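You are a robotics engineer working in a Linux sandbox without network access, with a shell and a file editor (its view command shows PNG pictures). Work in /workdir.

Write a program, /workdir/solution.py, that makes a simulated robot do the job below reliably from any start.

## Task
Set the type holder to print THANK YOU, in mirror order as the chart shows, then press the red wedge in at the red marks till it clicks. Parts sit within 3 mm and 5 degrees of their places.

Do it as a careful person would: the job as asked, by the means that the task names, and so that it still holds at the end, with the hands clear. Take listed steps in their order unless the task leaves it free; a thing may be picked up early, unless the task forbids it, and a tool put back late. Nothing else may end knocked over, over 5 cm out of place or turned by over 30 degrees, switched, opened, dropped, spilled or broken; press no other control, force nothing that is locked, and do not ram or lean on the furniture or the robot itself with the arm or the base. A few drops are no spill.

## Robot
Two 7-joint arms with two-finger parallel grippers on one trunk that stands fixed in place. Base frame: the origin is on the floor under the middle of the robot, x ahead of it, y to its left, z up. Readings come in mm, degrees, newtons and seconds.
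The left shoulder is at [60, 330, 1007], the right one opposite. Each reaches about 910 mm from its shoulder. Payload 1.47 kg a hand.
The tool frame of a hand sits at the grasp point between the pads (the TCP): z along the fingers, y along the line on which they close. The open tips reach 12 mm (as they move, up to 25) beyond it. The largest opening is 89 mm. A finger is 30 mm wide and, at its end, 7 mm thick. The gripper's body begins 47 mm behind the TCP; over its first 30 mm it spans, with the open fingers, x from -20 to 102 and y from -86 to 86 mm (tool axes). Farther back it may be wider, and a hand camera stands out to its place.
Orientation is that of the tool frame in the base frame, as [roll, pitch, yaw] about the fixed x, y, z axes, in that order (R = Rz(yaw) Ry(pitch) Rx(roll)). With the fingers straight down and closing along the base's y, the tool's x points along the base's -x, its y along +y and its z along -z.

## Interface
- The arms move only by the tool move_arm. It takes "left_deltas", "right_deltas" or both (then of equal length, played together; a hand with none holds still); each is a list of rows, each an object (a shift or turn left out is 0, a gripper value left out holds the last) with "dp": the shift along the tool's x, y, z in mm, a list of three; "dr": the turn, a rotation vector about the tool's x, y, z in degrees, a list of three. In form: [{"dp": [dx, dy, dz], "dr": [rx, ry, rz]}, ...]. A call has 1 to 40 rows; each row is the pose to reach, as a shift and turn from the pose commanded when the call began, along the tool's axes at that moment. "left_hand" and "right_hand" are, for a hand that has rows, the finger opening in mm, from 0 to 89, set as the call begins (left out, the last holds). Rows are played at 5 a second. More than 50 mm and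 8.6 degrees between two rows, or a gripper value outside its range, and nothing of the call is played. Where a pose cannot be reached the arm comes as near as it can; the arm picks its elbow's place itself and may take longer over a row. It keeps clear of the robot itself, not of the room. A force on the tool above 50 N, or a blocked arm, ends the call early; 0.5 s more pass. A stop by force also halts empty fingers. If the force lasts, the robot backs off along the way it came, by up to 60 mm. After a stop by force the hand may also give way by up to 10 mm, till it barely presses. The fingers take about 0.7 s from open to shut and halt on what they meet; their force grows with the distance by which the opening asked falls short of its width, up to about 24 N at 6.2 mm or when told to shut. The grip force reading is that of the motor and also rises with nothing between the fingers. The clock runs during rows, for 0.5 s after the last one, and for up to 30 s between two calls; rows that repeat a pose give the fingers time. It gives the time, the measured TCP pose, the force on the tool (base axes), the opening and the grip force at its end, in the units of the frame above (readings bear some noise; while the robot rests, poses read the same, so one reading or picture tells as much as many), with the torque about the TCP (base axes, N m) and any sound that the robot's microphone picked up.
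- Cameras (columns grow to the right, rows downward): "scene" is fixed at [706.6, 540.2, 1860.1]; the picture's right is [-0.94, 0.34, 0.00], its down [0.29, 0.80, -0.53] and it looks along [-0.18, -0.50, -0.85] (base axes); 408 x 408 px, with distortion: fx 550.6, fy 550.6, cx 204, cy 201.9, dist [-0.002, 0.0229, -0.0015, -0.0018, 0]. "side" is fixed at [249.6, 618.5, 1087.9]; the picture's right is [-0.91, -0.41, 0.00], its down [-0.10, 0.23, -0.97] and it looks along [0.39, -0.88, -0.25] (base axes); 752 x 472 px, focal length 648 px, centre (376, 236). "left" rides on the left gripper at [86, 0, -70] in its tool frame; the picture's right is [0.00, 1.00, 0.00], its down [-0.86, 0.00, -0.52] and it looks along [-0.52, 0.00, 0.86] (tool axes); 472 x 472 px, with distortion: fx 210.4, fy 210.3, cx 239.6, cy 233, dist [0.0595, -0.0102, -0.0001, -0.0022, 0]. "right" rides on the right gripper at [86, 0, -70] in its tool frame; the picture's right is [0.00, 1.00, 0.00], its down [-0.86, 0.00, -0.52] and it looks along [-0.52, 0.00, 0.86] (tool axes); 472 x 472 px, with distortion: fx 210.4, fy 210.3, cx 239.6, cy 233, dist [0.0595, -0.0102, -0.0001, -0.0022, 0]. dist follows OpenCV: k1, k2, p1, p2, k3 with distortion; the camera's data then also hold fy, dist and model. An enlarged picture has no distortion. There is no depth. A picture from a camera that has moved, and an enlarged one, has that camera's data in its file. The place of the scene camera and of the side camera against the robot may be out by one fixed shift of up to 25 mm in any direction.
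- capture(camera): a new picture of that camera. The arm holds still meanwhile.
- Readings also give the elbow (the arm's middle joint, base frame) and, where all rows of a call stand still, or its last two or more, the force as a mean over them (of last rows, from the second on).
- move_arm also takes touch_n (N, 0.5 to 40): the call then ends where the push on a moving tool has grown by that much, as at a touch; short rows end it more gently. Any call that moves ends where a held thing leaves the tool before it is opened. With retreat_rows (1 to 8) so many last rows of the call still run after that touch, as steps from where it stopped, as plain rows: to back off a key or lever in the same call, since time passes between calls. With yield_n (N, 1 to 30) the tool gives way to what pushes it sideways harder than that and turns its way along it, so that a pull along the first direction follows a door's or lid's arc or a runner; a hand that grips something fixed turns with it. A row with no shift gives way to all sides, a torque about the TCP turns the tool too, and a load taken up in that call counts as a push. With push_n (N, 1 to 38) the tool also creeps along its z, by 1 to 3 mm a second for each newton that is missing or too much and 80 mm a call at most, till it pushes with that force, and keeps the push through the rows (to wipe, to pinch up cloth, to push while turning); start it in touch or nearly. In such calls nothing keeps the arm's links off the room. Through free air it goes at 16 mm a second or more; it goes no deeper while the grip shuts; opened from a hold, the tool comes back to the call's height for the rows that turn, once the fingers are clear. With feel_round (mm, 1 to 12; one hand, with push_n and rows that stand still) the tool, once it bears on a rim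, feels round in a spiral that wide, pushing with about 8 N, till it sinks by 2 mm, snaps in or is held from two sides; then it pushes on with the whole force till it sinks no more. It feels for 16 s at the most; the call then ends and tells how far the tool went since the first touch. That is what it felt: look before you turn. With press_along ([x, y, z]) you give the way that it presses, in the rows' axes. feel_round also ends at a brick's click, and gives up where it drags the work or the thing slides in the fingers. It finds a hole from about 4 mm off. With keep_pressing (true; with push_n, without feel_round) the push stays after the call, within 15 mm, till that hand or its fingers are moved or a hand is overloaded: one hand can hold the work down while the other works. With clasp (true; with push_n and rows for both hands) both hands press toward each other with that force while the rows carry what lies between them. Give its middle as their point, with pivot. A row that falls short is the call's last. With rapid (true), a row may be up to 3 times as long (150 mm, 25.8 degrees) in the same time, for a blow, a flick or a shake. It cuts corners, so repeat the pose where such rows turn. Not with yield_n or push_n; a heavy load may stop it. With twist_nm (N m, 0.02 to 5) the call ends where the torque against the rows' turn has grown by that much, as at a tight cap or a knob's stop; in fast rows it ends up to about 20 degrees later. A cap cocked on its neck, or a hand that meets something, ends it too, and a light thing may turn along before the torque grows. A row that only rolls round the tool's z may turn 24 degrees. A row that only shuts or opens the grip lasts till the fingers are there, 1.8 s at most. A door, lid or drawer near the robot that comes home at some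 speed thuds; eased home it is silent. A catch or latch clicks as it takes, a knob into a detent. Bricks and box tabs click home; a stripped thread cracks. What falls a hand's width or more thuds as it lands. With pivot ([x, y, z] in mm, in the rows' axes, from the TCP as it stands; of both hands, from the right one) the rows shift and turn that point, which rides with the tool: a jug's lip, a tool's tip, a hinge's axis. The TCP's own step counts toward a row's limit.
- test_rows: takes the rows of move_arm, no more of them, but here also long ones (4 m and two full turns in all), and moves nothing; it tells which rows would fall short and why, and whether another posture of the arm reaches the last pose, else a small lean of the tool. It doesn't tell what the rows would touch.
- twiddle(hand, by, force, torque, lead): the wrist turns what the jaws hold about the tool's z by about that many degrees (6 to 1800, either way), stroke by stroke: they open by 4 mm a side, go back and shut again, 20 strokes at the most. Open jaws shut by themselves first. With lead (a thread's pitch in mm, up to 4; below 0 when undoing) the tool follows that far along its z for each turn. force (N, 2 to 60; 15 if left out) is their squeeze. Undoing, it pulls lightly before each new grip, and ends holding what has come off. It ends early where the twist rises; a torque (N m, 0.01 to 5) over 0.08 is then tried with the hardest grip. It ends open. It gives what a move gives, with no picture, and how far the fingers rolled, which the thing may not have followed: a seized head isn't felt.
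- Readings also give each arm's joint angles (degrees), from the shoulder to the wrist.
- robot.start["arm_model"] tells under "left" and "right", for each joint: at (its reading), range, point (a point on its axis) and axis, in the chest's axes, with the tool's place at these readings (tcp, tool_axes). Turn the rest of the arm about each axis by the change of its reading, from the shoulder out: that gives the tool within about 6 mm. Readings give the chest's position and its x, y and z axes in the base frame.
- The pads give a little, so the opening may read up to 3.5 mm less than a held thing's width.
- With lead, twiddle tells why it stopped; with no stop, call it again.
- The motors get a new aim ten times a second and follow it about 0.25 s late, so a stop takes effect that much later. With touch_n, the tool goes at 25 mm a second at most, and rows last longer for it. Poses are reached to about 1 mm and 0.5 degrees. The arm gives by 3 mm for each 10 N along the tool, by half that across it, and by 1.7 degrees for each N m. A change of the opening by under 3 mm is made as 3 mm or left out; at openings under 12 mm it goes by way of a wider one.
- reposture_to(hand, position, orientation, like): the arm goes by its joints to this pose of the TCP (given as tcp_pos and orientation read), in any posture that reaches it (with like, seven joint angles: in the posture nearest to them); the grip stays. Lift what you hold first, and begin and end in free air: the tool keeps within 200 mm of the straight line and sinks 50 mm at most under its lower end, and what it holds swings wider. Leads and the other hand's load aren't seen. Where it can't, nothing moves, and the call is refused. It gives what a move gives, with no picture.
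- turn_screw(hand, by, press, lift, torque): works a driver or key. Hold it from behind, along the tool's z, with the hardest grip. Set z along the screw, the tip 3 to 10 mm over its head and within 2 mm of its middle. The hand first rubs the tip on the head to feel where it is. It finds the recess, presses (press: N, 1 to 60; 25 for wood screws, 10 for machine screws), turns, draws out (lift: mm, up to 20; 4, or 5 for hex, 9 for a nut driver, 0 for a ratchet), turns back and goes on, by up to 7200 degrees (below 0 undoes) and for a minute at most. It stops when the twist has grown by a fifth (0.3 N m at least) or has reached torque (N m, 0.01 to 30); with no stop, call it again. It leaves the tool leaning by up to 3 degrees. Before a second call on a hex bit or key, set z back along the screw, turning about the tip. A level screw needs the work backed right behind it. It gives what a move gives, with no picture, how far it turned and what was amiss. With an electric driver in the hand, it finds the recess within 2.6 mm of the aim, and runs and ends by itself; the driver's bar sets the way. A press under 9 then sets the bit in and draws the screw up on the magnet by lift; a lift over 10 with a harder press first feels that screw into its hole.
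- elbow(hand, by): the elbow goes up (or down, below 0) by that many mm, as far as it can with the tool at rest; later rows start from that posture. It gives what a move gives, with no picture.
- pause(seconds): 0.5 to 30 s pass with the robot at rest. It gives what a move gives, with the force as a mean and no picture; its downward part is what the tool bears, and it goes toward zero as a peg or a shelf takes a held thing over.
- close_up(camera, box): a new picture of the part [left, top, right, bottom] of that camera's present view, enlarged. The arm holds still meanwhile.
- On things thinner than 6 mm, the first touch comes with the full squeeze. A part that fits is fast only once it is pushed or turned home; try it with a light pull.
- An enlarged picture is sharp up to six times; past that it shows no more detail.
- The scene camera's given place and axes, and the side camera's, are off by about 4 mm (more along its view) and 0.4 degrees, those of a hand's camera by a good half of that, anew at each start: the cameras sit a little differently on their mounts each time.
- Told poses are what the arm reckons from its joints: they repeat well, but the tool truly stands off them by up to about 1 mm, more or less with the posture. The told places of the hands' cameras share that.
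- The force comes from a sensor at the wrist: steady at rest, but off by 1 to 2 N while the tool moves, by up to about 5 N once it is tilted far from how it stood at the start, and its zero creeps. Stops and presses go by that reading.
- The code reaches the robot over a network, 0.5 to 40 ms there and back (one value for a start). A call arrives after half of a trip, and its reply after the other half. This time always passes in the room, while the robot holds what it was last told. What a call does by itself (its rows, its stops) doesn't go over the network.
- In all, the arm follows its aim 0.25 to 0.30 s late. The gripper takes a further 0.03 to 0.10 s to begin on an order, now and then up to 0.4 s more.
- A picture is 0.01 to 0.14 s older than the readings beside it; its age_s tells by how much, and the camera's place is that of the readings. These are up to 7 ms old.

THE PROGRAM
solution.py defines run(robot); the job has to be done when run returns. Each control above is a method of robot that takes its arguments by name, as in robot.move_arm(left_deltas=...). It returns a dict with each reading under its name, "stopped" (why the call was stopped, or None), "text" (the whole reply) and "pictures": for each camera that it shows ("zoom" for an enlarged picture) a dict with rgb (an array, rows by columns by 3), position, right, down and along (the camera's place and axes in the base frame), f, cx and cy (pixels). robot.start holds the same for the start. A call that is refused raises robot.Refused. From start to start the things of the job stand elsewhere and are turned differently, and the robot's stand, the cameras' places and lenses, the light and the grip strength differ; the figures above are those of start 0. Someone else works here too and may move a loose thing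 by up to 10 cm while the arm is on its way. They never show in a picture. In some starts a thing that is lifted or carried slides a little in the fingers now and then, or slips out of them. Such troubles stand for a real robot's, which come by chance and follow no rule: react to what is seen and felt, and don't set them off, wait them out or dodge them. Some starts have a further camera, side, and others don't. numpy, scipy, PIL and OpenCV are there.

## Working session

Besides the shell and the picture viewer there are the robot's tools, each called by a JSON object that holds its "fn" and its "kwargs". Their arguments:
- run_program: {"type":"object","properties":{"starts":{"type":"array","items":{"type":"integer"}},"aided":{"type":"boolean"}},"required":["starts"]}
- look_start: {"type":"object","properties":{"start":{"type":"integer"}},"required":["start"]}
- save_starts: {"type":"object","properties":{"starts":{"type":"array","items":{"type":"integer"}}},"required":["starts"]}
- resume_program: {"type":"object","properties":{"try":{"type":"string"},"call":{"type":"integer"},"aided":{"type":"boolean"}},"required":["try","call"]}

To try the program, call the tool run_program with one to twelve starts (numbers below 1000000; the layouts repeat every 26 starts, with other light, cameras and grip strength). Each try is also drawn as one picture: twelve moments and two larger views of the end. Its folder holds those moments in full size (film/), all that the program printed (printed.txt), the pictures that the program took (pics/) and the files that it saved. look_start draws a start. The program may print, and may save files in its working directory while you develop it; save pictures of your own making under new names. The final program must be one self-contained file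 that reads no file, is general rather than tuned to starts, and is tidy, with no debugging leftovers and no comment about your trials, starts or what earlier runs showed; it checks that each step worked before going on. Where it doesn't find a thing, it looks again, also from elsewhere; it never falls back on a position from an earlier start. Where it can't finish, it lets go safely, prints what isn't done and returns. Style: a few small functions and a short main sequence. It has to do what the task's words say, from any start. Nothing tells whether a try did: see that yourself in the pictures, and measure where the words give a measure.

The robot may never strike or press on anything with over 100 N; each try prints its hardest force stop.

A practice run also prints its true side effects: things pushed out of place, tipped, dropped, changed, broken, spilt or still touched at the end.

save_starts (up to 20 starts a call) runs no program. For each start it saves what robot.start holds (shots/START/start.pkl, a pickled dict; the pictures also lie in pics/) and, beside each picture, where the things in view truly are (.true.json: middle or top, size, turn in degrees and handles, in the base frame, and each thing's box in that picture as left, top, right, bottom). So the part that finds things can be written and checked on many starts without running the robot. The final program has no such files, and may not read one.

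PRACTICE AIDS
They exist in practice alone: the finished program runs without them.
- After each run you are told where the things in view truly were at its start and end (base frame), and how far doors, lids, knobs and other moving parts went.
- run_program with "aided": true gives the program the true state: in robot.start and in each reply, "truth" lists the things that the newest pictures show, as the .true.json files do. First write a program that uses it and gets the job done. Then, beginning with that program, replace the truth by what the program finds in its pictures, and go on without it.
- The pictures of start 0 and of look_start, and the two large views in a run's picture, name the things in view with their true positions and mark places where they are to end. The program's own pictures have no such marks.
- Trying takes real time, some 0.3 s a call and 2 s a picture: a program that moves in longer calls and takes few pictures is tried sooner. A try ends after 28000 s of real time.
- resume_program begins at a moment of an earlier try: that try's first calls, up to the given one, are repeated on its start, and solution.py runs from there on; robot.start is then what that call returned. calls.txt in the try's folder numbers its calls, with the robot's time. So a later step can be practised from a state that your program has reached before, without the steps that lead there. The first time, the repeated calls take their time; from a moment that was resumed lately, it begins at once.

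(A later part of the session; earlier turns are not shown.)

```bash
cd /workdir && cat src/d_arm.py src/e_find.py
```

```text
# ---------------------------------------------------------------- the arms

CAMERA = pose(86, 0, -70) @ frame([[0, -0.856, -0.517], [1, 0, 0], [0, -0.517, 0.856]], 0)
HAND_BODY = np.vstack([skin(spans, 12) for spans in (
    ((-26, 26), (-51, 51), (-75, -46)), ((-37, 37), (-51, 51), (-150, -75)), ((-56, -32), (-16, 16), (-122, -83)),
    ((75, 104), (-13, 13), (-100, -68)), ((104, 110), (-13, 13), (-92, -80)), ((37, 75), (-6, 6), (-125, -100)))])
NO_LOAD = np.zeros((0, 3))


def tip_length(opening):
    return np.interp(opening, (0, 22, 32, 45, 60, 89), (24.3, 25, 24.8, 23.3, 21.3, 12))


@functools.cache
def finger_points(opening):
    inner, tip = opening / 2, tip_length(opening)
    finger = np.vstack([skin(((-15, 15), (inner, inner + 7.4), (tip - 44, tip)), 4),
                        skin(((-8.5, 8.5), (inner + 7, inner + 13), (tip - 44, tip - 10)), 5),
                        skin(((-13, 13), (inner, inner + 30), (tip - 60, tip - 44)), 8),
                        skin(((-13, 13), (inner + 30, inner + 52), (tip - 85, tip - 58)), 8)])
    return np.vstack([finger, finger * (1, -1, 1)])


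def gap(points, solids):
    return np.min([solid.distance(points) for solid in solids], axis=0)


def hand_gap(T, opening, solids):
    """The room left round the hand; its body is given 6 mm more than the fingers."""
    return min(gap(apply(T, finger_points(opening)), solids).min(), gap(apply(T, HAND_BODY), solids).min() - 6)


class Arm:
    """One arm with its gripper and its camera."""

    def __init__(self, robot, side, bench):
        self.robot, self.side, self.bench = robot, side, bench
        model = robot.start['arm_model'][side]
        chest = frame(np.transpose(robot.start['chest axes']), robot.start['chest position'])
        self.stance, self.limits = np.array(model['at']), np.array(model['range'])
        self.pivots, self.axes = apply(chest, model['point']), unit(np.array(model['axis']) @ chest[:3, :3].T)
        self.stance_tool = chest @ frame(np.transpose(model['tool_axes']), model['tcp'])
        self.rest = pose(*self.pivots[0] + (330, 50, 20), yaw=90) @ DOWNWARD
        self.ahead = pose(540, 0.2 * self.pivots[0, 1], self.rest[2, 3], yaw=90) @ DOWNWARD
        self.mount_error, self.calibrated, self.load = np.eye(4), False, None
        self.read(robot.start)
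        self.aim = self.tool

    def read(self, reply):
        angles = Rotation.from_euler('xyz', reply[f'{self.side}_orientation'], degrees=True)
        self.tool = frame(angles.as_matrix(), reply[f'{self.side}_tcp_pos'])
        self.joints = np.array(reply[f'{self.side}_joint angles'])
        self.opening = reply[f'{self.side}_grip_width']
        return reply

    def chain(self, joints):
        """For rows of joint angles: the tool poses, and each joint's point and axis."""
        T, pivots, axes = np.tile(np.eye(4), (len(joints), 1, 1)), [], []
        for pivot, axis, angles in zip(self.pivots, self.axes, (joints - self.stance).T):
            pivots.append(T[:, :3, :3] @ pivot + T[:, :3, 3])
            axes.append(T[:, :3, :3] @ axis)
            step = np.tile(np.eye(4), (len(joints), 1, 1))
            step[:, :3, :3] = Rotation.from_rotvec(np.outer(angles, axis), degrees=True).as_matrix()
            step[:, :3, 3] = pivot - step[:, :3, :3] @ pivot
            T = T @ step
        return T @ self.stance_tool, np.stack(pivots, 1), np.stack(axes, 1)

    def solve(self, T, swings=(0, 20, -20, 40, -40)):
        """The joint angles that reach T, for several swings of the elbow."""
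        offset = T[:3, 3] - 150 * T[:3, 2] - self.pivots[0]
        bearing = np.degrees(np.arctan2(offset[1], offset[0])) * self.axes[0, 2]
        joints, moving = np.array([[bearing, 10, swing, 100, 0, 60, 0] for swing in swings], float), [0, 1, 3, 4, 5, 6]
        for _ in range(30):
            tools, pivots, axes = self.chain(joints)
            turns = Rotation.from_matrix(T[:3, :3] @ tools[:, :3, :3].transpose(0, 2, 1)).as_rotvec()
            error = np.hstack([(T[:3, 3] - tools[:, :3, 3]) / 300, turns])
            reached = norm(error, axis=1) < 1e-3
            if reached.all():
                break
            J = np.dstack([np.cross(axes, tools[:, None, :3, 3] - pivots) / 300, axes])[:, moving]
            step = np.linalg.solve(J @ J.transpose(0, 2, 1) + 2e-3 * np.eye(6), J @ error[..., None])[..., 0]
            joints[:, moving] += np.degrees(step / np.maximum(1, abs(step).max(1, keepdims=True) / 0.5))
        joints = (joints + 180) % 360 - 180
        in_range = ((joints > self.limits[:, 0] + 6) & (joints < self.limits[:, 1] - 6)).all(1)
        return joints[reached & in_range & (joints[:, 3] > 40) & (abs(joints[:, 5]) > 10)]

    def limb_gap(self, joints):
        """For rows of joint angles: the room left round elbow, forearm and wrist, taken as a string of balls."""
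        tools, pivots, axes = self.chain(joints)
        outward = np.sign(self.pivots[0, 1]) * axes
        elbow, wrist, flange = pivots[:, 3], pivots[:, 5], tools[:, :3, 3] - 160 * tools[:, :3, 2]
        balls = [(elbow, 62), (elbow + 75 * outward[:, 3], 62), (wrist, 48), (wrist + 62 * outward[:, 5], 47),
                 (flange, 50), (flange - 50 * tools[:, :3, 2], 44), (flange - 95 * tools[:, :3, 2], 46),
                 (0.3 * elbow + 0.7 * wrist + 55 * outward[:, 5], 52), (0.6 * elbow + 0.4 * wrist, 75)]
        return np.min([gap(centres, self.bench.fixtures) - radius for centres, radius in balls], axis=0)

    def posture(self, T):
        """Joint angles that reach T with the arm clear of the room, or None."""
        joints = self.solve(T)
        if len(joints):
            room = self.limb_gap(joints)
            if room.max() > 5:
                return joints[np.argmax(np.minimum(room, 30))]
        return None

    def rooms(self, joints, solids, load):
        """For rows of joint angles: the room left round the arm, and that round the hand and its load."""
        carried = np.vstack([finger_points(round(self.opening)), HAND_BODY, load])
        swept = np.array([apply(T, carried) for T in self.chain(joints)[0]])
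        return np.array([self.limb_gap(joints) + 3, gap(swept, solids).min(1)])

    def route(self, goal, load=NO_LOAD):
        """Postures that lead to the goal in free sweeps of the joints, directly or over raised points; or none."""
        last, solids = self.posture(goal), self.bench.solids()

        def raised(T):
            inward = unit((self.rest - T)[:3, 3] * (1, 1, 0))
            return [pose(z=45) @ T, pose(*40 * inward + (0, 0, 110)) @ T, pose(*130 * inward + (0, 0, 130)) @ T]

        @functools.cache
        def stop(index):
            return self.joints if index < 0 else last if index == len(vias) else self.posture(vias[index])

        @functools.cache
        def free(a, b):
            """A sweep keeps 5 mm clear, or comes no closer than it is at its start or at the goal."""
            if stop(b) is None:
                return False
            rooms = self.rooms(spread(stop(a), stop(b), 3), solids, load)
            needed = np.clip(rooms[:, -1] - 1, 0.5, 5) if b == len(vias) else 5
            return all(rooms.min(1) > np.minimum(needed, rooms[:, 0] - 1))

        vias = [self.aim, *raised(self.aim), self.ahead, self.rest, *raised(goal)[::-1]]
        for count in range(0 if last is None else 5):
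            for chosen in itertools.combinations(range(len(vias)), count):
                stops = (-1, *chosen, len(vias))
                if all(free(a, b) for a, b in itertools.pairwise(stops)):
                    return [stop(index) for index in stops]
        return []

    def sweep(self, joints, T=None, halvings=3):
        """Turn the joints to a posture, which gives the pose T; by halves if that is refused."""
        T = self.chain(joints[None])[0][0] if T is None else T
        try:
            reply = self.read(self.robot.reposture_to(
                hand=self.side, position=T[:3, 3].tolist(), like=joints.tolist(),
                orientation=Rotation.from_matrix(T[:3, :3]).as_euler('xyz', degrees=True).tolist()))
        except self.robot.Refused as refusal:
            if not halvings:
                raise Trouble(f'a move was refused: {refusal}') from None
            self.sweep((self.joints + joints) / 2, None, halvings - 1)
            return self.sweep(joints, T, halvings - 1)
        self.aim = self.tool if reply['stopped'] else T
        if reply['stopped']:
            raise Trouble(reply['stopped'])

    def travel(self, goal, load=NO_LOAD):
        """Go to a pose through free air; with a load, in short and therefore slow stages."""
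        stages = []
        for a, b in itertools.pairwise(self.route(goal, load)):
            length = norm(np.diff(self.chain(spread(a, b, 10))[0][:, :3, 3], axis=0), axis=1).sum()
            stages += list(np.linspace(a, b, 2 + int(length / (120 if len(load) else 300)))[1:])
        if not stages:
            raise Trouble('there is no free way to a pose')
        for joints in stages[:-1]:
            self.sweep(joints)
        self.sweep(stages[-1], goal)

    def glide(self, goal, step=20, opening=None, hold=2, **options):
        """Move in a straight line, step mm to a row, then hold still for some rows."""
        change = inv(self.aim) @ goal
        shift, turn = change[:3, 3], turn_of(change)
        count = min(38, max(1, int(np.ceil(max(norm(shift) / step, norm(turn) / 6)))))
        rows = [{'dp': (shift * share).tolist(), 'dr': (turn * share).tolist()}
                for share in np.minimum(np.arange(1, count + hold + 1) / count, 1)]
        if opening is not None:
            options[f'{self.side}_hand'] = float(opening)
        reply = self.read(self.robot.move_arm(**{f'{self.side}_deltas': rows}, **options))
        self.aim = self.tool if reply['stopped'] else goal
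        return reply

    def grip(self, opening):
        self.glide(self.aim, opening=opening, hold=4)

    def picture(self, left, top, size):
        picture = self.robot.close_up(camera=self.side, box=[left, top, left + size, top + size])['pictures']['zoom']
        return View(picture, self.tool @ self.mount_error @ inv(self.tool))

    def close_up(self, point, radius):
        """An enlarged picture of the ball round a point."""
        lens = self.robot.start['pictures'][self.side]
        local = apply(inv(self.tool @ self.mount_error @ CAMERA), point)
        slant = local[:2] / local[2]
        middle = (lens['cx'], lens['cy']) + lens['f'] * slant * (1 + lens['dist'][0] * slant @ slant)
        size = int(np.clip(2 * radius * lens['f'] * norm(local) / local[2] ** 2, 78, 472))
        return self.picture(*np.clip(middle - size / 2, 0, 472 - size).astype(int).tolist(), size)

    def calibrate(self):
        """Find the camera's true place on its mount from the open fingertips, which must show dark on bright."""
        if not self.calibrated:
            inner = self.opening / 2
            marks = np.array([np.array([point, way, outward]) * (1, side, 1) for start, end, way, outward in (
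                ((15, inner + 7.4, 4), (15, inner + 7.4, 16), (0, 0, 1), (0, 1, 0)),
                ((15, inner + 3, 18.9), (15, inner + 6.5, 18.9), (0, 1, 0), (0, 0, 1)))
                for point in np.linspace(start, end, 12) for side in (-1, 1)])
            view = self.close_up(apply(self.tool, (15, 0, 12)), 48)
            share, seen = best(fit_edges(view, lambda eye: marks, self.tool @ pose(y=y), shifts_and_turn(view.axes[2]),
                                         (5, 4, 3, 1.5, 0.8, 0.6)) for y in (0, -3, 3))
            inside, outside = view.sample(apply(seen, [marks[:, 0] - marks[:, 2], marks[:, 0] + marks[:, 2]])).mean(-1)
            if share > 0.96 and (outside - inside).min() > 0.3 and agree(seen, self.tool, 10, 0.9):
                self.mount_error, self.calibrated = inv(seen) @ self.tool, True
        return self.calibrated


# ---------------------------------------------------------------- finding pieces

RESTING = [pose(yaw=yaw, pitch=pitch, roll=roll) for pitch, roll, turn in (
    (0, 0, 180), (0, 180, 180), (90, 0, 360), (0, 90, 360)) for yaw in range(0, turn, 10)]
LEANING = [pose(yaw=yaw) @ pose(**{axis: angle}) for axis in ('pitch', 'roll') for angle in (25, 67, 113)
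           for yaw in range(0, 360, 12)]


def coloured_patches(view, shape, lead):
    """Outlines of the patches in the colour of the wedge, or of the pads; these are pinker than wood by the lead."""
    colours = cv2.GaussianBlur(view.colours, (0, 0), 0.9)
    orange = colours[..., 0] - colours[..., 1]
    pink = orange - 0.7 * (colours[..., 1] - colours[..., 2])
    wood = np.median(pink[orange >= min(0.17, orange.max())]).clip(-0.09, 0.02)
    mask = np.uint8((pink > 0.4) & (orange > 0.55))
    if shape is BLOCK:
        mask = np.uint8((pink > wood + lead) & (orange > 0.27) & (cv2.dilate(mask, np.ones((11, 11))) == 0))
    return cv2.findContours(mask, cv2.RETR_EXTERNAL, cv2.CHAIN_APPROX_NONE)[0]


def patch_at(view, shape, place, lead):
    """A mask, at half the picture's size, of the most likely coloured patch near a place."""
    scale, mask = view.scale(place), np.zeros(view.colours.shape[:2], np.uint8)

    def merit(patch):
        distance = -min(0, cv2.pointPolygonTest(patch, view.pixels(place).tolist(), True)) / scale
        return min(cv2.contourArea(patch) / scale ** 2, 60) * np.exp(-(distance / 16) ** 2)

    patch = max(coloured_patches(view, shape, lead), key=merit, default=None)
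    if patch is not None and merit(patch) > 3:
        cv2.drawContours(mask, [patch], 0, 1, -1)
    return mask[::2, ::2].copy()


def middle_of(mask):
    moments = cv2.moments(mask)
    return np.array([moments['m10'], moments['m01']]) / (moments['m00'] + 1e-9)


def paint(view, shape, T):
    """Where a piece at the pose T would show its bright colour, at half the picture's size."""
    mask, eye = np.zeros(np.array(view.colours.shape[:2]) // 2, np.uint8), apply(inv(T), view.eye)
    for solid in sorted(shape.solids, key=lambda solid: (solid is shape.solids[-1]) == (eye[2] > 10)):
        corners = cv2.convexHull(np.round(8 * view.pixels(apply(T, solid.corners))).astype(np.int32))
        cv2.fillConvexPoly(mask, corners, int(solid is shape.solids[-1]), shift=4)
    return mask


def overlap(a, b):
    return cv2.countNonZero(a & b) / (cv2.countNonZero(a | b) + 1)


def settle(shape, T, eye, holder):
    """Slide a pose along the line of sight until the piece rests on the lowest level that has room for it."""
    sight = T[:3, 3] - eye
    for level in (TABLE_TOP, BOARD_TOP, CHANNEL_FLOOR, 0):
        drop = holder[2, 3] + level - apply(T, shape.hull.corners)[:, 2].min()
        rested = pose(*sight * drop / sight[2]) @ T
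        if gap(apply(inv(holder) @ rested, shape.points), [BOARD, *HOLDER_WALLS]).min() > -2.5:
            break
    return rested


def fit_to_patch(view, shape, patch, holder, turns, freedoms, guesses, blinds):
    """Try the turns on a coloured patch and refine the best on the edges. Returns a score and a pose.

    A pose counts for more if it agrees with one of the guesses, which come from other views.
    """
    spot = 2 * middle_of(patch)

    def placed(T):
        T = pose(*view.on_level(spot, holder[2, 3] - 15)) @ T
        for _ in range(2):
            shift = view.on_level(spot, T[2, 3]) - view.on_level(2 * middle_of(paint(view, shape, T)), T[2, 3])
            T = settle(shape, pose(*shift) @ T, view.eye, holder)
        return overlap(paint(view, shape, T), patch), T

    def refined(T, reaches):
        share, T = fit_edges(view, shape.outline, T, freedoms, reaches, blinds)
        score, T = share * (0.6 + 0.4 * overlap(paint(view, shape, T), patch)), settle(shape, T, view.eye, holder)
        return score + 0.12 * any(agree(guess, T @ pose(yaw=yaw), 5, 5) for guess in guesses for yaw in (0, 180)), T

    fits = [*((1, T) for T in guesses), *map(placed, turns)]
    for count, reaches in ((24, (2.5, 1.3)), (4, (1.5, 1)), (2, (1, 0.7))):
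        fits = [refined(T, reaches) for _, T in sorted(fits, key=lambda fit: -fit[0])[:count]]
    return best(fits)


def fit_piece(view, shape, place, holder, guesses, blinds):
    """The score and the pose of the piece that a view shows near a place."""
    found = 0, pose(*place)
    for lead, turns, freedoms in ((0.14, RESTING, SLIDING), (0.09, RESTING, SLIDING), (0.14, LEANING, TUMBLING)):
        patch = patch_at(view, shape, place, lead)
        if found[0] < GOOD_FIT and patch.any():
            fit = fit_to_patch(view, shape, patch, holder, turns, freedoms, guesses, blinds)
            found = fit if fit[0] > found[0] + 0.08 else found
    return found
```

```bash
cd /workdir && cat src/f_read.py src/g_bench.py
```

```text
# ---------------------------------------------------------------- reading type

@functools.cache
def stencil(sign):
    """A sign as it stands on a printing face, mirrored, at four pixels to the millimetre."""
    canvas, turn = np.zeros((200, 200), np.uint8), np.linspace(0, 2 * np.pi, 200)
    if sign == 'flower':
        curve = np.array([np.cos(turn), np.sin(turn)]) * (42 + 38 * abs(np.cos(4 * turn)) ** 0.7)
        cv2.circle(cv2.fillPoly(canvas, [(100 + curve.T).astype(np.int32)], 255), (100, 100), 17, 0, -1)
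    elif sign == 'heart':
        curve = np.array([16 * np.sin(turn) ** 3, np.cos(np.outer(turn, (1, 2, 3, 4))) @ (-13, 5, 2, 1)])
        cv2.fillPoly(canvas, [(100 + 5 * curve.T).astype(np.int32)], 255)
    else:
        cv2.putText(canvas, sign, (30, 160), cv2.FONT_HERSHEY_SIMPLEX, 5, 255, 22)
    left, top, width, height = cv2.boundingRect(canvas)
    columns, rows = (41, 46) if sign.isupper() else (48, 48)
    ink = cv2.resize(canvas[top:top + height, left:left + width][:, ::-1], (columns, rows), interpolation=cv2.INTER_AREA)
    return cv2.GaussianBlur(np.pad(ink, ((7, 7), (1, 1))).astype(np.float32), (0, 0), 1.5)


def ink_on(view, face):
    """How dark a face of a block is all over, at four pixels to the millimetre."""
    return -view.flatten(face, np.arange(-7, 7, 0.25), np.arange(9, -9, -0.25))[..., 0]


def likeness(ink, model):
    return cv2.matchTemplate(np.ascontiguousarray(ink), model, cv2.TM_CCOEFF_NORMED).max()


def read_block(view, T):
    """The sign on an upright block or None, its pose with the sign's head toward y, and whether that is certain.

    Letters that look the same upside down are told by the label on their front side.
    """
    turns = T, T @ pose(yaw=180)
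    score, sign, turn = max((likeness(ink_on(view, turns[turn] @ pose(z=13.5)), stencil(sign)), sign, turn)
                            for turn in (0, 1) for sign in SIGNS)
    if score < 0.74:
        return None, T, False
    if sign not in ('H', 'N', 'O'):
        return sign, turns[turn], True
    slant = unit(apply(inv(T), view.eye))[1]
    turn = int(slant > 0)
    ink = ink_on(view, turns[turn] @ pose(0, -10.85, 2.5, roll=90) @ np.diag([-0.8, 0.8, 1, 1]))
    labelled, blank = likeness(ink, stencil(sign)) > 0.65, ink[10:-10, 6:-6].std() < 0.09
    return (sign, turns[turn ^ int(blank)], True) if abs(slant) > 0.25 and labelled != blank else (sign, T, False)


# ---------------------------------------------------------------- the bench

class Piece:
    """A loose piece as last seen. It is known once its sign and its front side have been made out."""

    def __init__(self, shape, T):
        self.shape, self.pose = shape, T
        self.sign, self.known = ('wedge', True) if shape is WEDGE else (None, False)

    @property
    def place(self):
        return self.pose[:3, 3]

    @property
    def upright(self):
        return self.pose[2, 2] > 0.98

    def solid(self):
        return self.shape.hull.moved(self.pose)


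class Bench:
    """The two arms, and what they have seen of the holder and the pieces.

    The line holds the pieces that are set, the leads are places that need a fresh look, and tried
    lists the grasps of the present piece, so that one that has failed is not taken again.
    """

    def __init__(self, robot):
        self.robot, self.surveys, self.inspections = robot, 0, 0
        self.pieces, self.line = [], []
        self.leads, self.tried = [], []
        self.arms = [Arm(robot, side, self) for side in ('right', 'left')]

    def furnish(self, holder, doubt=0):
        """Place the holder and all that stands round it; the walls are taken nearer by the doubt."""
        self.holder = holder
        self.fixtures = [solid.moved(holder) for solid in (BOARD, HOLDER, CHART, TABLE, *NEIGHBOUR)]
        self.fixtures += [wall.moved(holder @ pose(-doubt, -doubt)) for wall in WALLS]

    def solids(self, without=None):
        return self.fixtures + [piece.solid() for piece in self.pieces if piece is not without]

    def make_way(self, arm=None):
        """Park the arms, all but one."""
        for other in reversed(self.arms):
            if other is not arm and not agree(other.aim, other.rest, 10, 10):
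                other.travel(other.rest)

    def look_at(self, point, distance, sights=(), spins=(0, 180, 90, 135, 45, 270), arms=None):
        """Bring a camera to bear on a point: along one of the sights (bearing, lean), or as steeply as it can."""
        solids = self.solids()
        for sight, arm in itertools.product((*sights, 0, 20, 35), arms or self.arms):
            outward = point - arm.pivots[0]
            bearing, lean = sight if np.ndim(sight) else (np.degrees(np.arctan2(outward[1], outward[0])), sight)
            for spin in spins:
                slanted = pose(*point, yaw=bearing, pitch=-lean) @ pose(yaw=yaw_of(self.holder) + spin - bearing)
                T = slanted @ pose(-70, 0, distance - 70) @ DOWNWARD
                if hand_gap(T, 60, solids) > 15 and arm.posture(T) is not None:
                    self.make_way(arm)
                    if arm.route(T):
                        arm.travel(T)
                        arm.grip(60)
                        if arm.calibrate():
                            return arm
        raise Trouble('no camera can be brought to bear on a place')

    def blinds(self, place):
        """What may hide a part of a piece at a place."""
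        return ([piece.solid() for piece in self.pieces if 12 < norm(piece.place - place) < 60]
                + [wall.moved(self.holder) for wall in HOLDER_WALLS[1:] if wall.distance(apply(inv(self.holder), place)) < 30])

    def refit_holder(self, view, blinds=()):
        """Adjust the holder's place to the edges of its top."""
        blinds = [*blinds, *(piece.solid() for piece in self.pieces), CHART.moved(self.holder)]
        share, T = fit_edges(view, lambda eye: HOLDER_RIM, self.holder, SLIDING, (3, 2, 1.2, 0.8, 0.6), blinds)
        if share < 0.35:
            raise Trouble('the holder is not where it was')
        self.furnish(T)

    def find_holder(self, spins):
        """Find the holder from afar and then from above, and feel how high it is."""
        picture = self.robot.close_up(camera='scene', box=[0, 0, 408, 408])['pictures']['zoom']
        self.furnish(match_holder(View(picture), pose(600, -200, HOLDER_TOP), 500, 4, range(0, 360, 5))[1], doubt=25)
        self.make_way()
        arm = self.look_at(self.holder[:3, 3], 290, spins=spins)
        score, T = match_holder(arm.close_up(self.holder[:3, 3], 170), self.holder, 44, 2, range(-5, 6))
        if score < 0.5:
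            raise Trouble('the holder is not to be seen')
        self.furnish(T)
        self.refit_holder(arm.close_up(self.holder[:3, 3], 125))
        arm, over = self.point_at(pose(yaw=90))
        if not arm.glide(pose(z=-10) @ over, step=1, touch_n=3)['stopped']:
            raise Trouble('the holder is not to be felt')
        self.furnish(pose(z=(arm.tool - over)[2, 3]) @ self.holder)
        arm.glide(LIFT @ over)

    def point_at(self, spot):
        """Bring shut fingers close over a spot in the holder's frame. Returns the arm and its pose at the touch."""
        for arm, yaw in itertools.product(self.arms, (0, 180)):
            over = self.holder @ spot @ pose(z=tip_length(0), yaw=yaw) @ DOWNWARD
            if can_reach(arm, over, 0.1):
                self.make_way(arm)
                arm.travel(LIFT @ over)
                arm.grip(0)
                arm.glide(pose(z=10) @ over, step=10, hold=1)
                return arm, over
        raise Trouble('no hand reaches the holder')

    def study(self, view, shape, place):
        """Enter the piece that a view shows near a place, in the stead of what was thought to be there."""
        guesses = [piece.pose for piece in self.pieces if piece.shape is shape and norm(piece.place - place) < 20]
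        score, T = fit_piece(view, shape, place, self.holder, guesses, self.blinds(place))
        if score < 0.5:
            return None
        piece = Piece(shape, T)
        for old in [old for old in self.pieces if norm(old.place - T[:3, 3]) < 10]:
            self.pieces.remove(old)
            for turned in (T, T @ pose(yaw=180)):
                if old.shape is shape and agree(old.pose, turned, 5, 10):
                    piece, old.pose = old, turned
        if piece.upright and not piece.known:
            sign, piece.pose, piece.known = read_block(view, piece.pose)
            piece.sign = sign or piece.sign
        self.pieces.append(piece)
        return piece

    def scan(self, arm, view):
        """Study each coloured patch on the table that is not yet accounted for."""
        blinds = [solid.moved(self.holder) for solid in (CHART, *NEIGHBOUR, *RED_MARKS)]
        for shape in (BLOCK, WEDGE):
            for patch in coloured_patches(view, shape, 0.14):
                place, foot = (view.on_level(patch.mean((0, 1)), self.holder[2, 3] + z) for z in (-8, TABLE_TOP))
                known = [piece.solid() for piece in self.pieces if piece.known or not piece.upright]
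                if (cv2.contourArea(patch) > 12 * view.scale(place) ** 2 and norm((place - view.eye)[:2]) < 280
                        and TABLE.distance(apply(inv(self.holder), foot)) < 12
                        and not any(solid.hides(view.eye, foot) for solid in blinds + known)):
                    self.study(arm.close_up(place, 30), shape, place)

    def look_round(self, place, spin=90):
        """Scan the part of the table round a place."""
        arm = self.look_at(np.append(place[:2], self.holder[2, 3] + BOARD_TOP), 290,
                           spins=spin + np.array([0, 45, -45, 90, -90, 180]))
        for left in (0, 222):
            self.scan(arm, arm.picture(left, 0, 250))

    def survey(self):
        """Look the whole table over, each time from other places."""
        shift, spin = ((0, 90), (40, 180), (-40, 0), (20, 270))[self.surveys % 4]
        self.surveys += 1
        for x, y in ((240, 90), (240, -80), (0, -50), (-220, -80), (-220, 100)):
            self.look_round(apply(self.holder, (x + shift, y, 0)), spin)

    def inspect(self, piece):
        """Look closely at a piece's top and front, each time from another angle."""
        self.inspections += 1
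        bearings = sorted(yaw_of(piece.pose) + np.array([-90, 90]) + 30 * (self.inspections % 3 - 1),
                          key=lambda bearing: -np.cos(np.radians(bearing)))
        self.confirm(self.look_at(piece.place, 170, [(bearing, 25) for bearing in bearings]), piece)

    def holds(self, piece, slot):
        """Whether a look from the front shows the piece sitting in its slot, the right way round."""
        arm = self.look_at(piece.place, 170, [(yaw_of(self.holder) + 90, 25)], spins=(90, 135, 45, 0, 180))
        view = arm.close_up(piece.place, 30)
        share, T = best(fit_edges(view, piece.shape.outline, self.holder @ slot @ pose(x), SLIDING, (1.5, 1, 0.7),
                                  self.blinds(piece.place)) for x in (0, -2, 2))
        sign, turned, _ = read_block(view, T) if piece.shape is BLOCK else ('wedge', T, True)
        if share < 0.5 or sign != piece.sign:
            return False
        piece.pose = T if sign == 'flower' else turned
        return agree(piece.pose, self.holder @ slot, 3.5, 5)

    def confirm(self, arm, piece):
        """Make sure that a piece is where it was thought to be, and see what else is round it."""
        found = self.study(arm.close_up(piece.place, 30), piece.shape, piece.place) is piece
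        if not found and piece in self.pieces:
            self.pieces.remove(piece)
        self.scan(arm, arm.close_up(piece.place, 90))
        if not found:
            raise Trouble('a piece is not where it was')
```

```bash
cd /workdir && cat src/h_plan.py src/i_handle.py; cat dev/x_log.py
```

```text
# ---------------------------------------------------------------- planning grasps

HOVER, LIFT = pose(z=60), pose(z=40)
FINGER_REACH, FINGER_ROOM, SPARE_OPENING = 25, 1.7, 9
GRASP_ANGLES = [quarter + angle for quarter in range(0, 360, 90) for angle in (0, 20, 35, 55, 70)]
STANDING = [pose(yaw=yaw) for yaw in range(0, 360, 45)]
LYING = [turn @ pose(pitch=pitch, roll=roll) for turn in STANDING for pitch, roll in ((90, 0), (-90, 0), (0, 90), (0, -90))]


@functools.cache
def bites(shape, axis, angle):
    """The grasps across one axis of a piece from one angle, as tool poses in its frame, the firmest first."""
    attitude = frame(np.roll(np.eye(3), axis - 1, axis=0), 0) @ pose(pitch=angle)
    face = grid(*(np.arange(size) + 0.5 - size / 2 if index != axis else [0] for index, size in enumerate(shape.size)))
    found = []
    for offset, depth in itertools.product(np.linspace(-11.5, 11.5, 11), range(4, -8, -1)):
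        grasp = attitude @ pose(offset, 0, depth - FINGER_REACH)
        x, _, z = apply(inv(grasp), face).T
        area = np.sum((abs(x) < 15) & (z < FINGER_REACH))
        found += [(abs(offset) - area, grasp)] * int(area > 55)
    return [grasp for _, grasp in sorted(found, key=lambda pair: pair[0])]


def grasp_width(shape, grasp):
    return round(shape.size @ abs(grasp[:3, 1]))


def finger_room(shape, grasp, T, solids):
    """The room that the hand has when it takes or leaves a piece at the pose T."""
    width = grasp_width(shape, grasp)
    return min(hand_gap(T @ grasp, opening, solids) for opening in (width + SPARE_OPENING, width))


def near(solids, T):
    return [solid for solid in solids if solid.distance(T[:3, 3]) < 170]


def points_down(tool, slope):
    """Whether the fingers point downward, and close along a line that slopes by no more than that."""
    return tool[2, 2] < -0.5 and abs(tool[2, 1]) < slope


def can_reach(arm, tool, slope):
    return points_down(tool, slope) and all(arm.posture(up @ tool) is not None for up in (np.eye(4), HOVER))


def all_ways(bench, shape):
    """Each arm with each angle at which it may hold a piece, and the grasps from that angle."""
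    return [(arm, [grasp @ pose(yaw=flip) for grasp in bites(shape, axis, angle)])
            for axis, angle, flip, arm in itertools.product(range(3), GRASP_ANGLES, (0, 180), bench.arms)]


def moves(bench, shape, ways, T, targets, solids):
    """Each target to which a piece can be brought from the pose T, with the arm and the grasp for it."""
    @functools.cache
    def takes(index):
        (arm, grasps), around = ways[index], near(solids, T)
        failed = any(other is arm and agree(tool, T @ grasps[0], 25, 10) for other, tool in bench.tried)
        return not failed and can_reach(arm, T @ grasps[0], 0.35) and [
            grasp for grasp in grasps if finger_room(shape, grasp, T, around) > FINGER_ROOM]

    def leaves(index, target):
        (arm, grasps), around = ways[index], near(solids, target)
        if points_down(target @ grasps[0], 0.1) and takes(index) and can_reach(arm, target @ grasps[0], 0.1):
            for grasp in takes(index):
                if (finger_room(shape, grasp, target, around) > FINGER_ROOM
                        and can_reach(arm, T @ grasp, 0.35) and can_reach(arm, target @ grasp, 0.1)):
                    return arm, grasp, target
        return None

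    def awkwardness(index, target):
        arm, grasps = ways[index]
        leans = sum((1 + (end @ grasps[0])[2, 2]) ** 2 for end in (T, target))
        return leans + 0.01 * bench.arms.index(arm) + 0.005 * abs(grasps[0][2, 1])

    downward = [index for index, (_, grasps) in enumerate(ways) if points_down(T @ grasps[0], 0.35)]
    for target in targets:
        ranked = sorted(downward, key=lambda index: awkwardness(index, target))
        yield from itertools.islice(filter(None, (leaves(index, target) for index in ranked)), 1)


def resting_poses(bench, piece, turns):
    """Poses of a piece on free parts of the board, the roomy and near ones first."""
    spots = apply(bench.holder, grid(range(-250, 251, 10), range(-50, 121, 10), [BOARD_TOP]))
    room = gap(spots + (0, 0, 20), [solid for solid in bench.solids(without=piece)
                                    if solid.corners[:, 2].max() > spots[0, 2] + 1])
    merit = np.minimum(room, 50) - 0.05 * norm(spots - piece.place, axis=1) - 0.08 * norm(spots - bench.arms[0].pivots[0], axis=1)
    chosen = []
    for spot in spots[room > 22][np.argsort(-merit[room > 22])]:
        if all(norm(spot - other) > 45 for other in chosen):
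            chosen.append(spot)
    turns = [frame(bench.holder[:3, :3], 0) @ turn for turn in turns]
    return [pose(*spot - (0, 0, apply(turn, piece.shape.hull.corners)[:, 2].min())) @ turn
            for spot in chosen[:14] for turn in turns]


def plan_move(bench, piece, slot):
    """A move that sets a piece into its slot, or else one that brings it a step nearer to that; or None.

    The steps lead from lying to standing to the slot. Where no square grasp has room, a skewed one is taken.
    """
    solids, ways = bench.solids(without=piece), all_ways(bench, piece.shape)
    steps = [[slot], resting_poses(bench, piece, STANDING), resting_poses(bench, piece, LYING)]
    steep = [(arm, grasps) for arm, grasps in ways if grasps[0][2, 2] < -0.9 and abs(grasps[0][1, 1]) > 0.9]

    def options(T, step, skew=0):
        twist = frame(Rotation.from_rotvec(skew * T[2, :3], degrees=True).as_matrix(), 0)
        skewed = [(arm, twist @ grasps) for arm, grasps in (ways if step else steep)]
        return moves(bench, piece.shape, skewed, T, steps[step], solids)

    for skew in (0, 15, -15, 30, -30):
        for step in range(0 if piece.known and not skew else 1, 3):
            for arm, grasp, target in itertools.islice(options(piece.pose, step, skew), 30):
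                if step == 0 or any(options(target, step - 1)):
                    return arm, grasp, target
    return None


# ---------------------------------------------------------------- handling pieces

def glide_freely(arm, goal, **options):
    stopped = arm.glide(goal, **options)['stopped']
    if stopped:
        raise Trouble(stopped)


def rise(bench, arm):
    """Go straight up until the fingers and their load are above the pieces."""
    height = bench.holder[2, 3] + 70 - arm.aim[2, 3]
    if height > 1:
        arm.glide(pose(z=height) @ arm.aim, step=8)


def pick_up(bench, arm, piece, grasp):
    width = grasp_width(piece.shape, grasp)
    if not arm.calibrated:
        bench.look_at(piece.place, 290, arms=[arm])
    bench.make_way(arm)
    arm.grip(width + SPARE_OPENING)
    arm.travel(HOVER @ piece.pose @ grasp)
    glide_freely(arm, arm.aim)
    bench.confirm(arm, piece)
    if finger_room(piece.shape, grasp, piece.pose, bench.solids(without=piece)) < 0.5:
        raise Trouble('the fingers have no room')
    bench.pieces.remove(piece)
    glide_freely(arm, pose(z=32) @ piece.pose @ grasp, hold=1)
    glide_freely(arm, piece.pose @ grasp, step=4, touch_n=4)
    arm.grip(0)
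    if not piece.shape.size[abs(grasp[:3, 1]).argmax()] - 2 < arm.opening < width + 2:
        arm.grip(arm.opening + SPARE_OPENING)
        raise Trouble('a piece is not well in the fingers')
    arm.load = piece, grasp
    glide_freely(arm, HOVER @ arm.aim, step=10, hold=1)


def grasp_seen(arm, shape, grasp):
    """The grasp as the camera shows it, for a piece may have slid in the fingers; None if it can't be made out."""
    T = arm.tool @ inv(grasp)
    view, (across, closing, down) = arm.close_up(T[:3, 3], 30), arm.tool[:3, :3].T
    fits = []
    for x, z, turn in grid(range(-6, 7, 3), range(-6, 7, 3), range(-16, 17, 8)):
        guess = frame(Rotation.from_rotvec(turn * closing, degrees=True).as_matrix() @ T[:3, :3],
                      T[:3, 3] + x * across + z * down)
        share, seen = fit_edges(view, shape.outline, guess, shifts_and_turn(closing), (1.5, 1, 0.6))
        fits.append((share - np.dot(apart(T, seen), (0.02, 0.003)), seen))
    score, seen = best(fits)
    return inv(seen) @ arm.tool if score > 0.45 else None


def carry(arm, shape, grasp, target):
    """Bring the piece in the fingers over a target. Returns the grasp as it is then."""
    arm.travel(LIFT @ target @ grasp, apply(inv(grasp), shape.points))
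    glide_freely(arm, arm.aim)
    if arm.opening < 5:
        raise Trouble('a piece has slipped out')
    return grasp_seen(arm, shape, grasp)


def let_go(bench, arm):
    arm.grip(arm.opening + SPARE_OPENING)
    arm.load = None
    rise(bench, arm)


def put_down(bench, arm, shape, grasp, target):
    seen = carry(arm, shape, grasp, target)
    goal = target @ (grasp if seen is None else seen)
    glide_freely(arm, pose(z=20) @ goal, hold=0)
    if not arm.glide(pose(z=4) @ goal, step=3, touch_n=3, hold=1)['stopped']:
        arm.glide(pose(z=-8) @ goal, step=0.7, touch_n=2)
    let_go(bench, arm)


def set_aside(bench, arm, piece, grasp):
    """Put what the fingers hold on a free part of the board, or failing that straight down."""
    targets = resting_poses(bench, piece, STANDING) + resting_poses(bench, piece, LYING)
    solids = bench.solids()
    for target in targets:
        if (can_reach(arm, target @ grasp, 0.1) and finger_room(piece.shape, grasp, target, solids) > 0.5
                and arm.route(LIFT @ target @ grasp, apply(inv(grasp), piece.shape.points))):
            return put_down(bench, arm, piece.shape, grasp, target)
    arm.glide(pose(z=-110) @ arm.aim, step=3, touch_n=2)
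    let_go(bench, arm)


def insert(bench, arm, shape, grasp, slot):
    """Lower a piece into the channel; a block goes in a little way off its neighbour and is slid up to it."""
    grasp = carry(arm, shape, grasp, bench.holder @ slot)
    if grasp is None or finger_room(shape, grasp, bench.holder @ slot, bench.solids()) < -1.5:
        raise Trouble('a piece has slid in the fingers')
    hand = box((-17, 17), (-45, 45), (-30, 27)).moved(arm.tool), shape.hull.moved(arm.tool @ inv(grasp))
    bench.refit_holder(arm.picture(86, 0, 300), hand)

    def at(x, z):
        return bench.holder @ pose(x, 0, z) @ slot @ grasp

    aside = 3 if shape is BLOCK else 0
    glide_freely(arm, at(aside, 32), hold=1)
    glide_freely(arm, at(aside, 12), step=4, touch_n=4, hold=1)
    if shape is BLOCK:
        glide_freely(arm, at(aside, 2), step=1.2, touch_n=8, hold=1)
        arm.glide(at(-4, 2), step=0.5, touch_n=2)
        arm.glide(pose(z=-5) @ arm.aim, step=0.7, touch_n=3)
    else:
        arm.glide(at(0, 0), step=0.7, touch_n=5)
    let_go(bench, arm)


def free_hands(bench):
    """Lift the hands off the table, and put down what they hold."""
    for arm in bench.arms:
        rise(bench, arm)
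        if arm.load and arm.opening > 5:
            set_aside(bench, arm, *arm.load)
        arm.load = None


def move(bench, piece, slot):
    """Set a piece into its slot, or bring it a step nearer to that."""
    goal = bench.holder @ slot
    plan = plan_move(bench, piece, goal)
    if not plan:
        bench.tried = []
        bench.inspect(piece)
        raise Trouble('there is no way to move a piece')
    arm, grasp, target = plan
    bench.tried.append((arm, piece.pose @ grasp))
    bench.leads = [piece.place]
    pick_up(bench, arm, piece, grasp)
    bench.leads.append(target[:3, 3])
    if target is goal:
        insert(bench, arm, piece.shape, grasp, slot)
    else:
        put_down(bench, arm, piece.shape, grasp, target)
    piece.pose = target
    bench.pieces.append(piece)
    if target is goal and bench.holds(piece, slot):
        bench.line.append(piece)
    else:
        bench.inspect(piece)
    bench.leads = []


def work_on(bench, sign, slot):
    """Take the next step toward having the piece with a sign in its slot."""
    free_hands(bench)
    while bench.leads:
        bench.look_round(bench.leads.pop())
    loose = [piece for piece in bench.pieces if piece not in bench.line]
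    pieces = [piece for piece in loose if piece.sign == sign] or [piece for piece in loose if not piece.sign]
    if not pieces:
        return bench.survey()
    piece = min(pieces, key=lambda piece: apart(piece.pose, bench.holder @ slot)[0])
    if piece.upright and not piece.known:
        bench.inspect(piece)
    if piece.sign == sign or not piece.upright:
        move(bench, piece, slot)
    elif not piece.sign:
        bench.pieces.remove(piece)


def set_piece(bench, sign, slot):
    count, bench.tried = len(bench.line), []
    for _ in range(20):
        try:
            work_on(bench, sign, slot)
        except Trouble as trouble:
            print(f'{sign}: {trouble}')
        if len(bench.line) > count:
            return
    raise Trouble(f'the {sign} could not be set')


def press_wedge(bench):
    """Press on the wedge's head, with the fingers clear of the last block, harder each time till it clicks."""
    arm, over = bench.point_at(WEDGE_SLOT @ pose(11.5, 0, WEDGE.size[2] / 2))
    clicked = any(arm.glide(pose(z=-12) @ over, step=0.7, touch_n=force).get('heard') for force in (17, 22, 27))
    arm.glide(LIFT @ over)
    if not clicked:
        raise Trouble('the wedge does not click')


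def check_line(bench):
    for piece, slot in zip(bench.line, [*SLOTS, WEDGE_SLOT]):
        if not bench.holds(piece, slot):
            raise Trouble(f'the {piece.sign} is not seen in its place')


# ---------------------------------------------------------------- the job

def persist(step, *variants):
    """Try a step with each variant of its argument until it works."""
    for variant in variants[:-1]:
        try:
            return step(variant)
        except Trouble as trouble:
            print(f'{trouble}; trying again')
    return step(variants[-1])


def clear_hands(bench):
    free_hands(bench)
    bench.make_way()


def run(robot):
    bench = Bench(robot)
    try:
        persist(bench.find_holder, (90, 135, 45, 0, 180), (180, 135, 90, 0), (0, 45, 90, 180))
        for sign, slot in zip([*LINE, 'wedge'], [*SLOTS, WEDGE_SLOT]):
            set_piece(bench, sign, slot)
        persist(press_wedge, bench, bench)
        print('The line is set and the wedge has clicked.')
    except Trouble as trouble:
        print(f'Not done: {trouble}. Still to set: {[*LINE, "wedge"][len(bench.line):]}; the wedge has not clicked.')
    try:
        clear_hands(bench)
    except Trouble as trouble:
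        print(f'The hands are not parked: {trouble}')


# ---- dev logging
import pickle, traceback, time as _time
_run=run
def run(robot):
    np.set_printoptions(precision=1,suppress=True,linewidth=200)
    pickle.dump({k:v for k,v in robot.start.items() if k!='pictures'},open('start.pkl','wb'))
    f=open('log.txt','w'); S=dict(n=0,b=None); rec=[]
    def L(*a): __import__('builtins').print(*a,file=f,flush=True)
    def hf(T):
        b=S['b']
        if b is None or not hasattr(b,'holder'): return T[:3,3]
        A=inv(b.holder)@T; return f"{A[:3,3]} y{yaw_of(A):.1f} t{np.degrees(np.arccos(min(1,abs(A[2,2])))):.1f}{'' if A[2,2]>0 else 'd'}"
    def wrap(name):
        g=getattr(robot,name)
        def w(**k):
            r=g(**k); S['n']+=1; S['r']=r; S['t']=r.get('time',S.get('t')); return r
        setattr(robot,name,w)
    for n in ('move_arm','reposture_to','close_up','pause'): wrap(n)
    def dump(name,a):
        b=S['b']
        pickle.dump(dict(holder=b.holder,pieces=[(p.shape is WEDGE,p.pose,p.sign,p.known,p in b.line) for p in b.pieces],arms=[(x.joints,x.aim,x.tool,x.opening) for x in b.arms],args=[x.pose if isinstance(x,Piece) else x for x in a if isinstance(x,(np.ndarray,Piece))]),open(f"state_{S['n']}_{name}.pkl",'wb'))
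    def patch(owner,name,after):
        g=owner[name] if isinstance(owner,dict) else getattr(owner,name)
        def w(*a,**k):
            try: r=g(*a,**k)
            except Trouble as e:
                L(S['n'],'!!',name,e); dump(name,a); raise
            after(r,*a,**k); return r
        if isinstance(owner,dict): owner[name]=w
        else: setattr(owner,name,w)
    G=globals()
    def snd(r): return 'HEARD '+r['heard'] if r.get('heard') else ''
    patch(Bench,'__init__',lambda r,b,rb:S.update(b=b))
    patch(Arm,'glide',lambda r,a,goal,**k:L(S['n'],'  gl',a.side[0],hf(a.tool),'e',(a.tool-goal)[:3,3]@S['b'].holder[:3,:3],'F',np.array(r[a.side+'_contact_force'])@S['b'].holder[:3,:3],'w',a.opening,k.get('touch_n',''),(r['stopped'] or '')[:60],snd(r)))
    patch(Arm,'travel',lambda r,a,goal,*x:L(S['n'],'  tr',a.side[0],hf(a.tool),a.joints.round().astype(int),snd(S['r'])))
    patch(Arm,'calibrate',lambda r,a:(L('cal',a.side,r,a.mount_error[:3,3]) if not S.get(a.side) else None,S.update({a.side:r})))
    patch(G,'fit_piece',lambda r,v,sh,p,*x:(L(S['n'],' fit','W' if sh is WEDGE else 'B',round(r[0],2),hf(r[1])),rec.append((S['n'],'piece',sh is WEDGE,r[1],v.axes,v.eye,v.focal,v.centre))))
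    patch(G,'read_block',lambda r,*a:L('   read',r[0],r[2]))
    def pb(r,sc):
        pass
    def pf(r,v,ef,T,fr,re,bl=()):
        if S.get('trace'):
            p=apply(r[1],ef(apply(inv(r[1]),v.eye))[:,0]); p=p[np.all([v.shows(p),*(~b.hides(v.eye,p) for b in bl)],axis=0)]
            S.setdefault('fits',[]).append((r[0],r[1],T,(S['n'],'edges',p,v.axes,v.eye,v.focal,v.centre)))
    patch(G,'fit_edges',pf)
    def traced(owner,name):
        g=owner[name] if isinstance(owner,dict) else getattr(owner,name)
        def w(*a,**k):
            S['trace']=S.get('trace',0)+1; S['fits']=[]
            try: return g(*a,**k)
            finally:
                S['trace']-=1
                if S['fits']:
                    T0=S['fits'][len(S['fits'])//2 if name=='grasp_seen' else 0][2]
                    sc,T,_,r=max(S['fits'],key=lambda f:f[0]-(name=='grasp_seen')*np.dot(apart(T0,f[1]),(0.02,0.003))); rec.append(r)
                    L(S['n'],' ',name,round(sc,2),'n',len(r[2]),'d',(T-T0)[:3,3]@S['b'].holder[:3,:3],turn_of(inv(T0)@T)); S['fits']=[]
        owner.__setitem__(name,w) if isinstance(owner,dict) else setattr(owner,name,w)
    traced(G,'grasp_seen'); traced(Bench,'refit_holder'); traced(Bench,'holds')
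    patch(Bench,'find_holder',lambda r,b,sp:L('holder',b.holder[:3,3],yaw_of(b.holder)))
    patch(Bench,'survey',lambda r,b:L('SURVEY',[(p.sign,p.known,apply(inv(b.holder),p.place)[:2].round().astype(int).tolist()) for p in b.pieces]))
    patch(G,'plan_move',lambda r,b,p,s:(L(S['n'],'NOPLAN',p.sign,hf(p.pose)),dump('noplan',(p,s))) if r is None else L(S['n'],'PLAN',p.sign,hf(p.pose),'->',hf(r[2]),r[0].side,'grasp',r[1][:3,3],r[1][:3,2]))
    patch(G,'work_on',lambda *a:None)
    patch(G,'press_wedge',lambda *a:L(S['n'],'PRESSED time',S['t']))
    patch(G,'set_piece',lambda r,b,sg,sl:L(S['n'],'SET',sg,hf(b.line[-1].pose),'want',sl[0,3],'time',S['t']))
    G['print']=lambda *a:L('>>',*a) if not str(a[0]).startswith(('The line','Not done','The hands')) else __import__('builtins').print(str(a[0])[:70])
    try: _run(robot)
    except Exception: L(traceback.format_exc()); __import__('builtins').print(traceback.format_exc()[-300:])
    pickle.dump(rec,open('rec.pkl','wb'))
```

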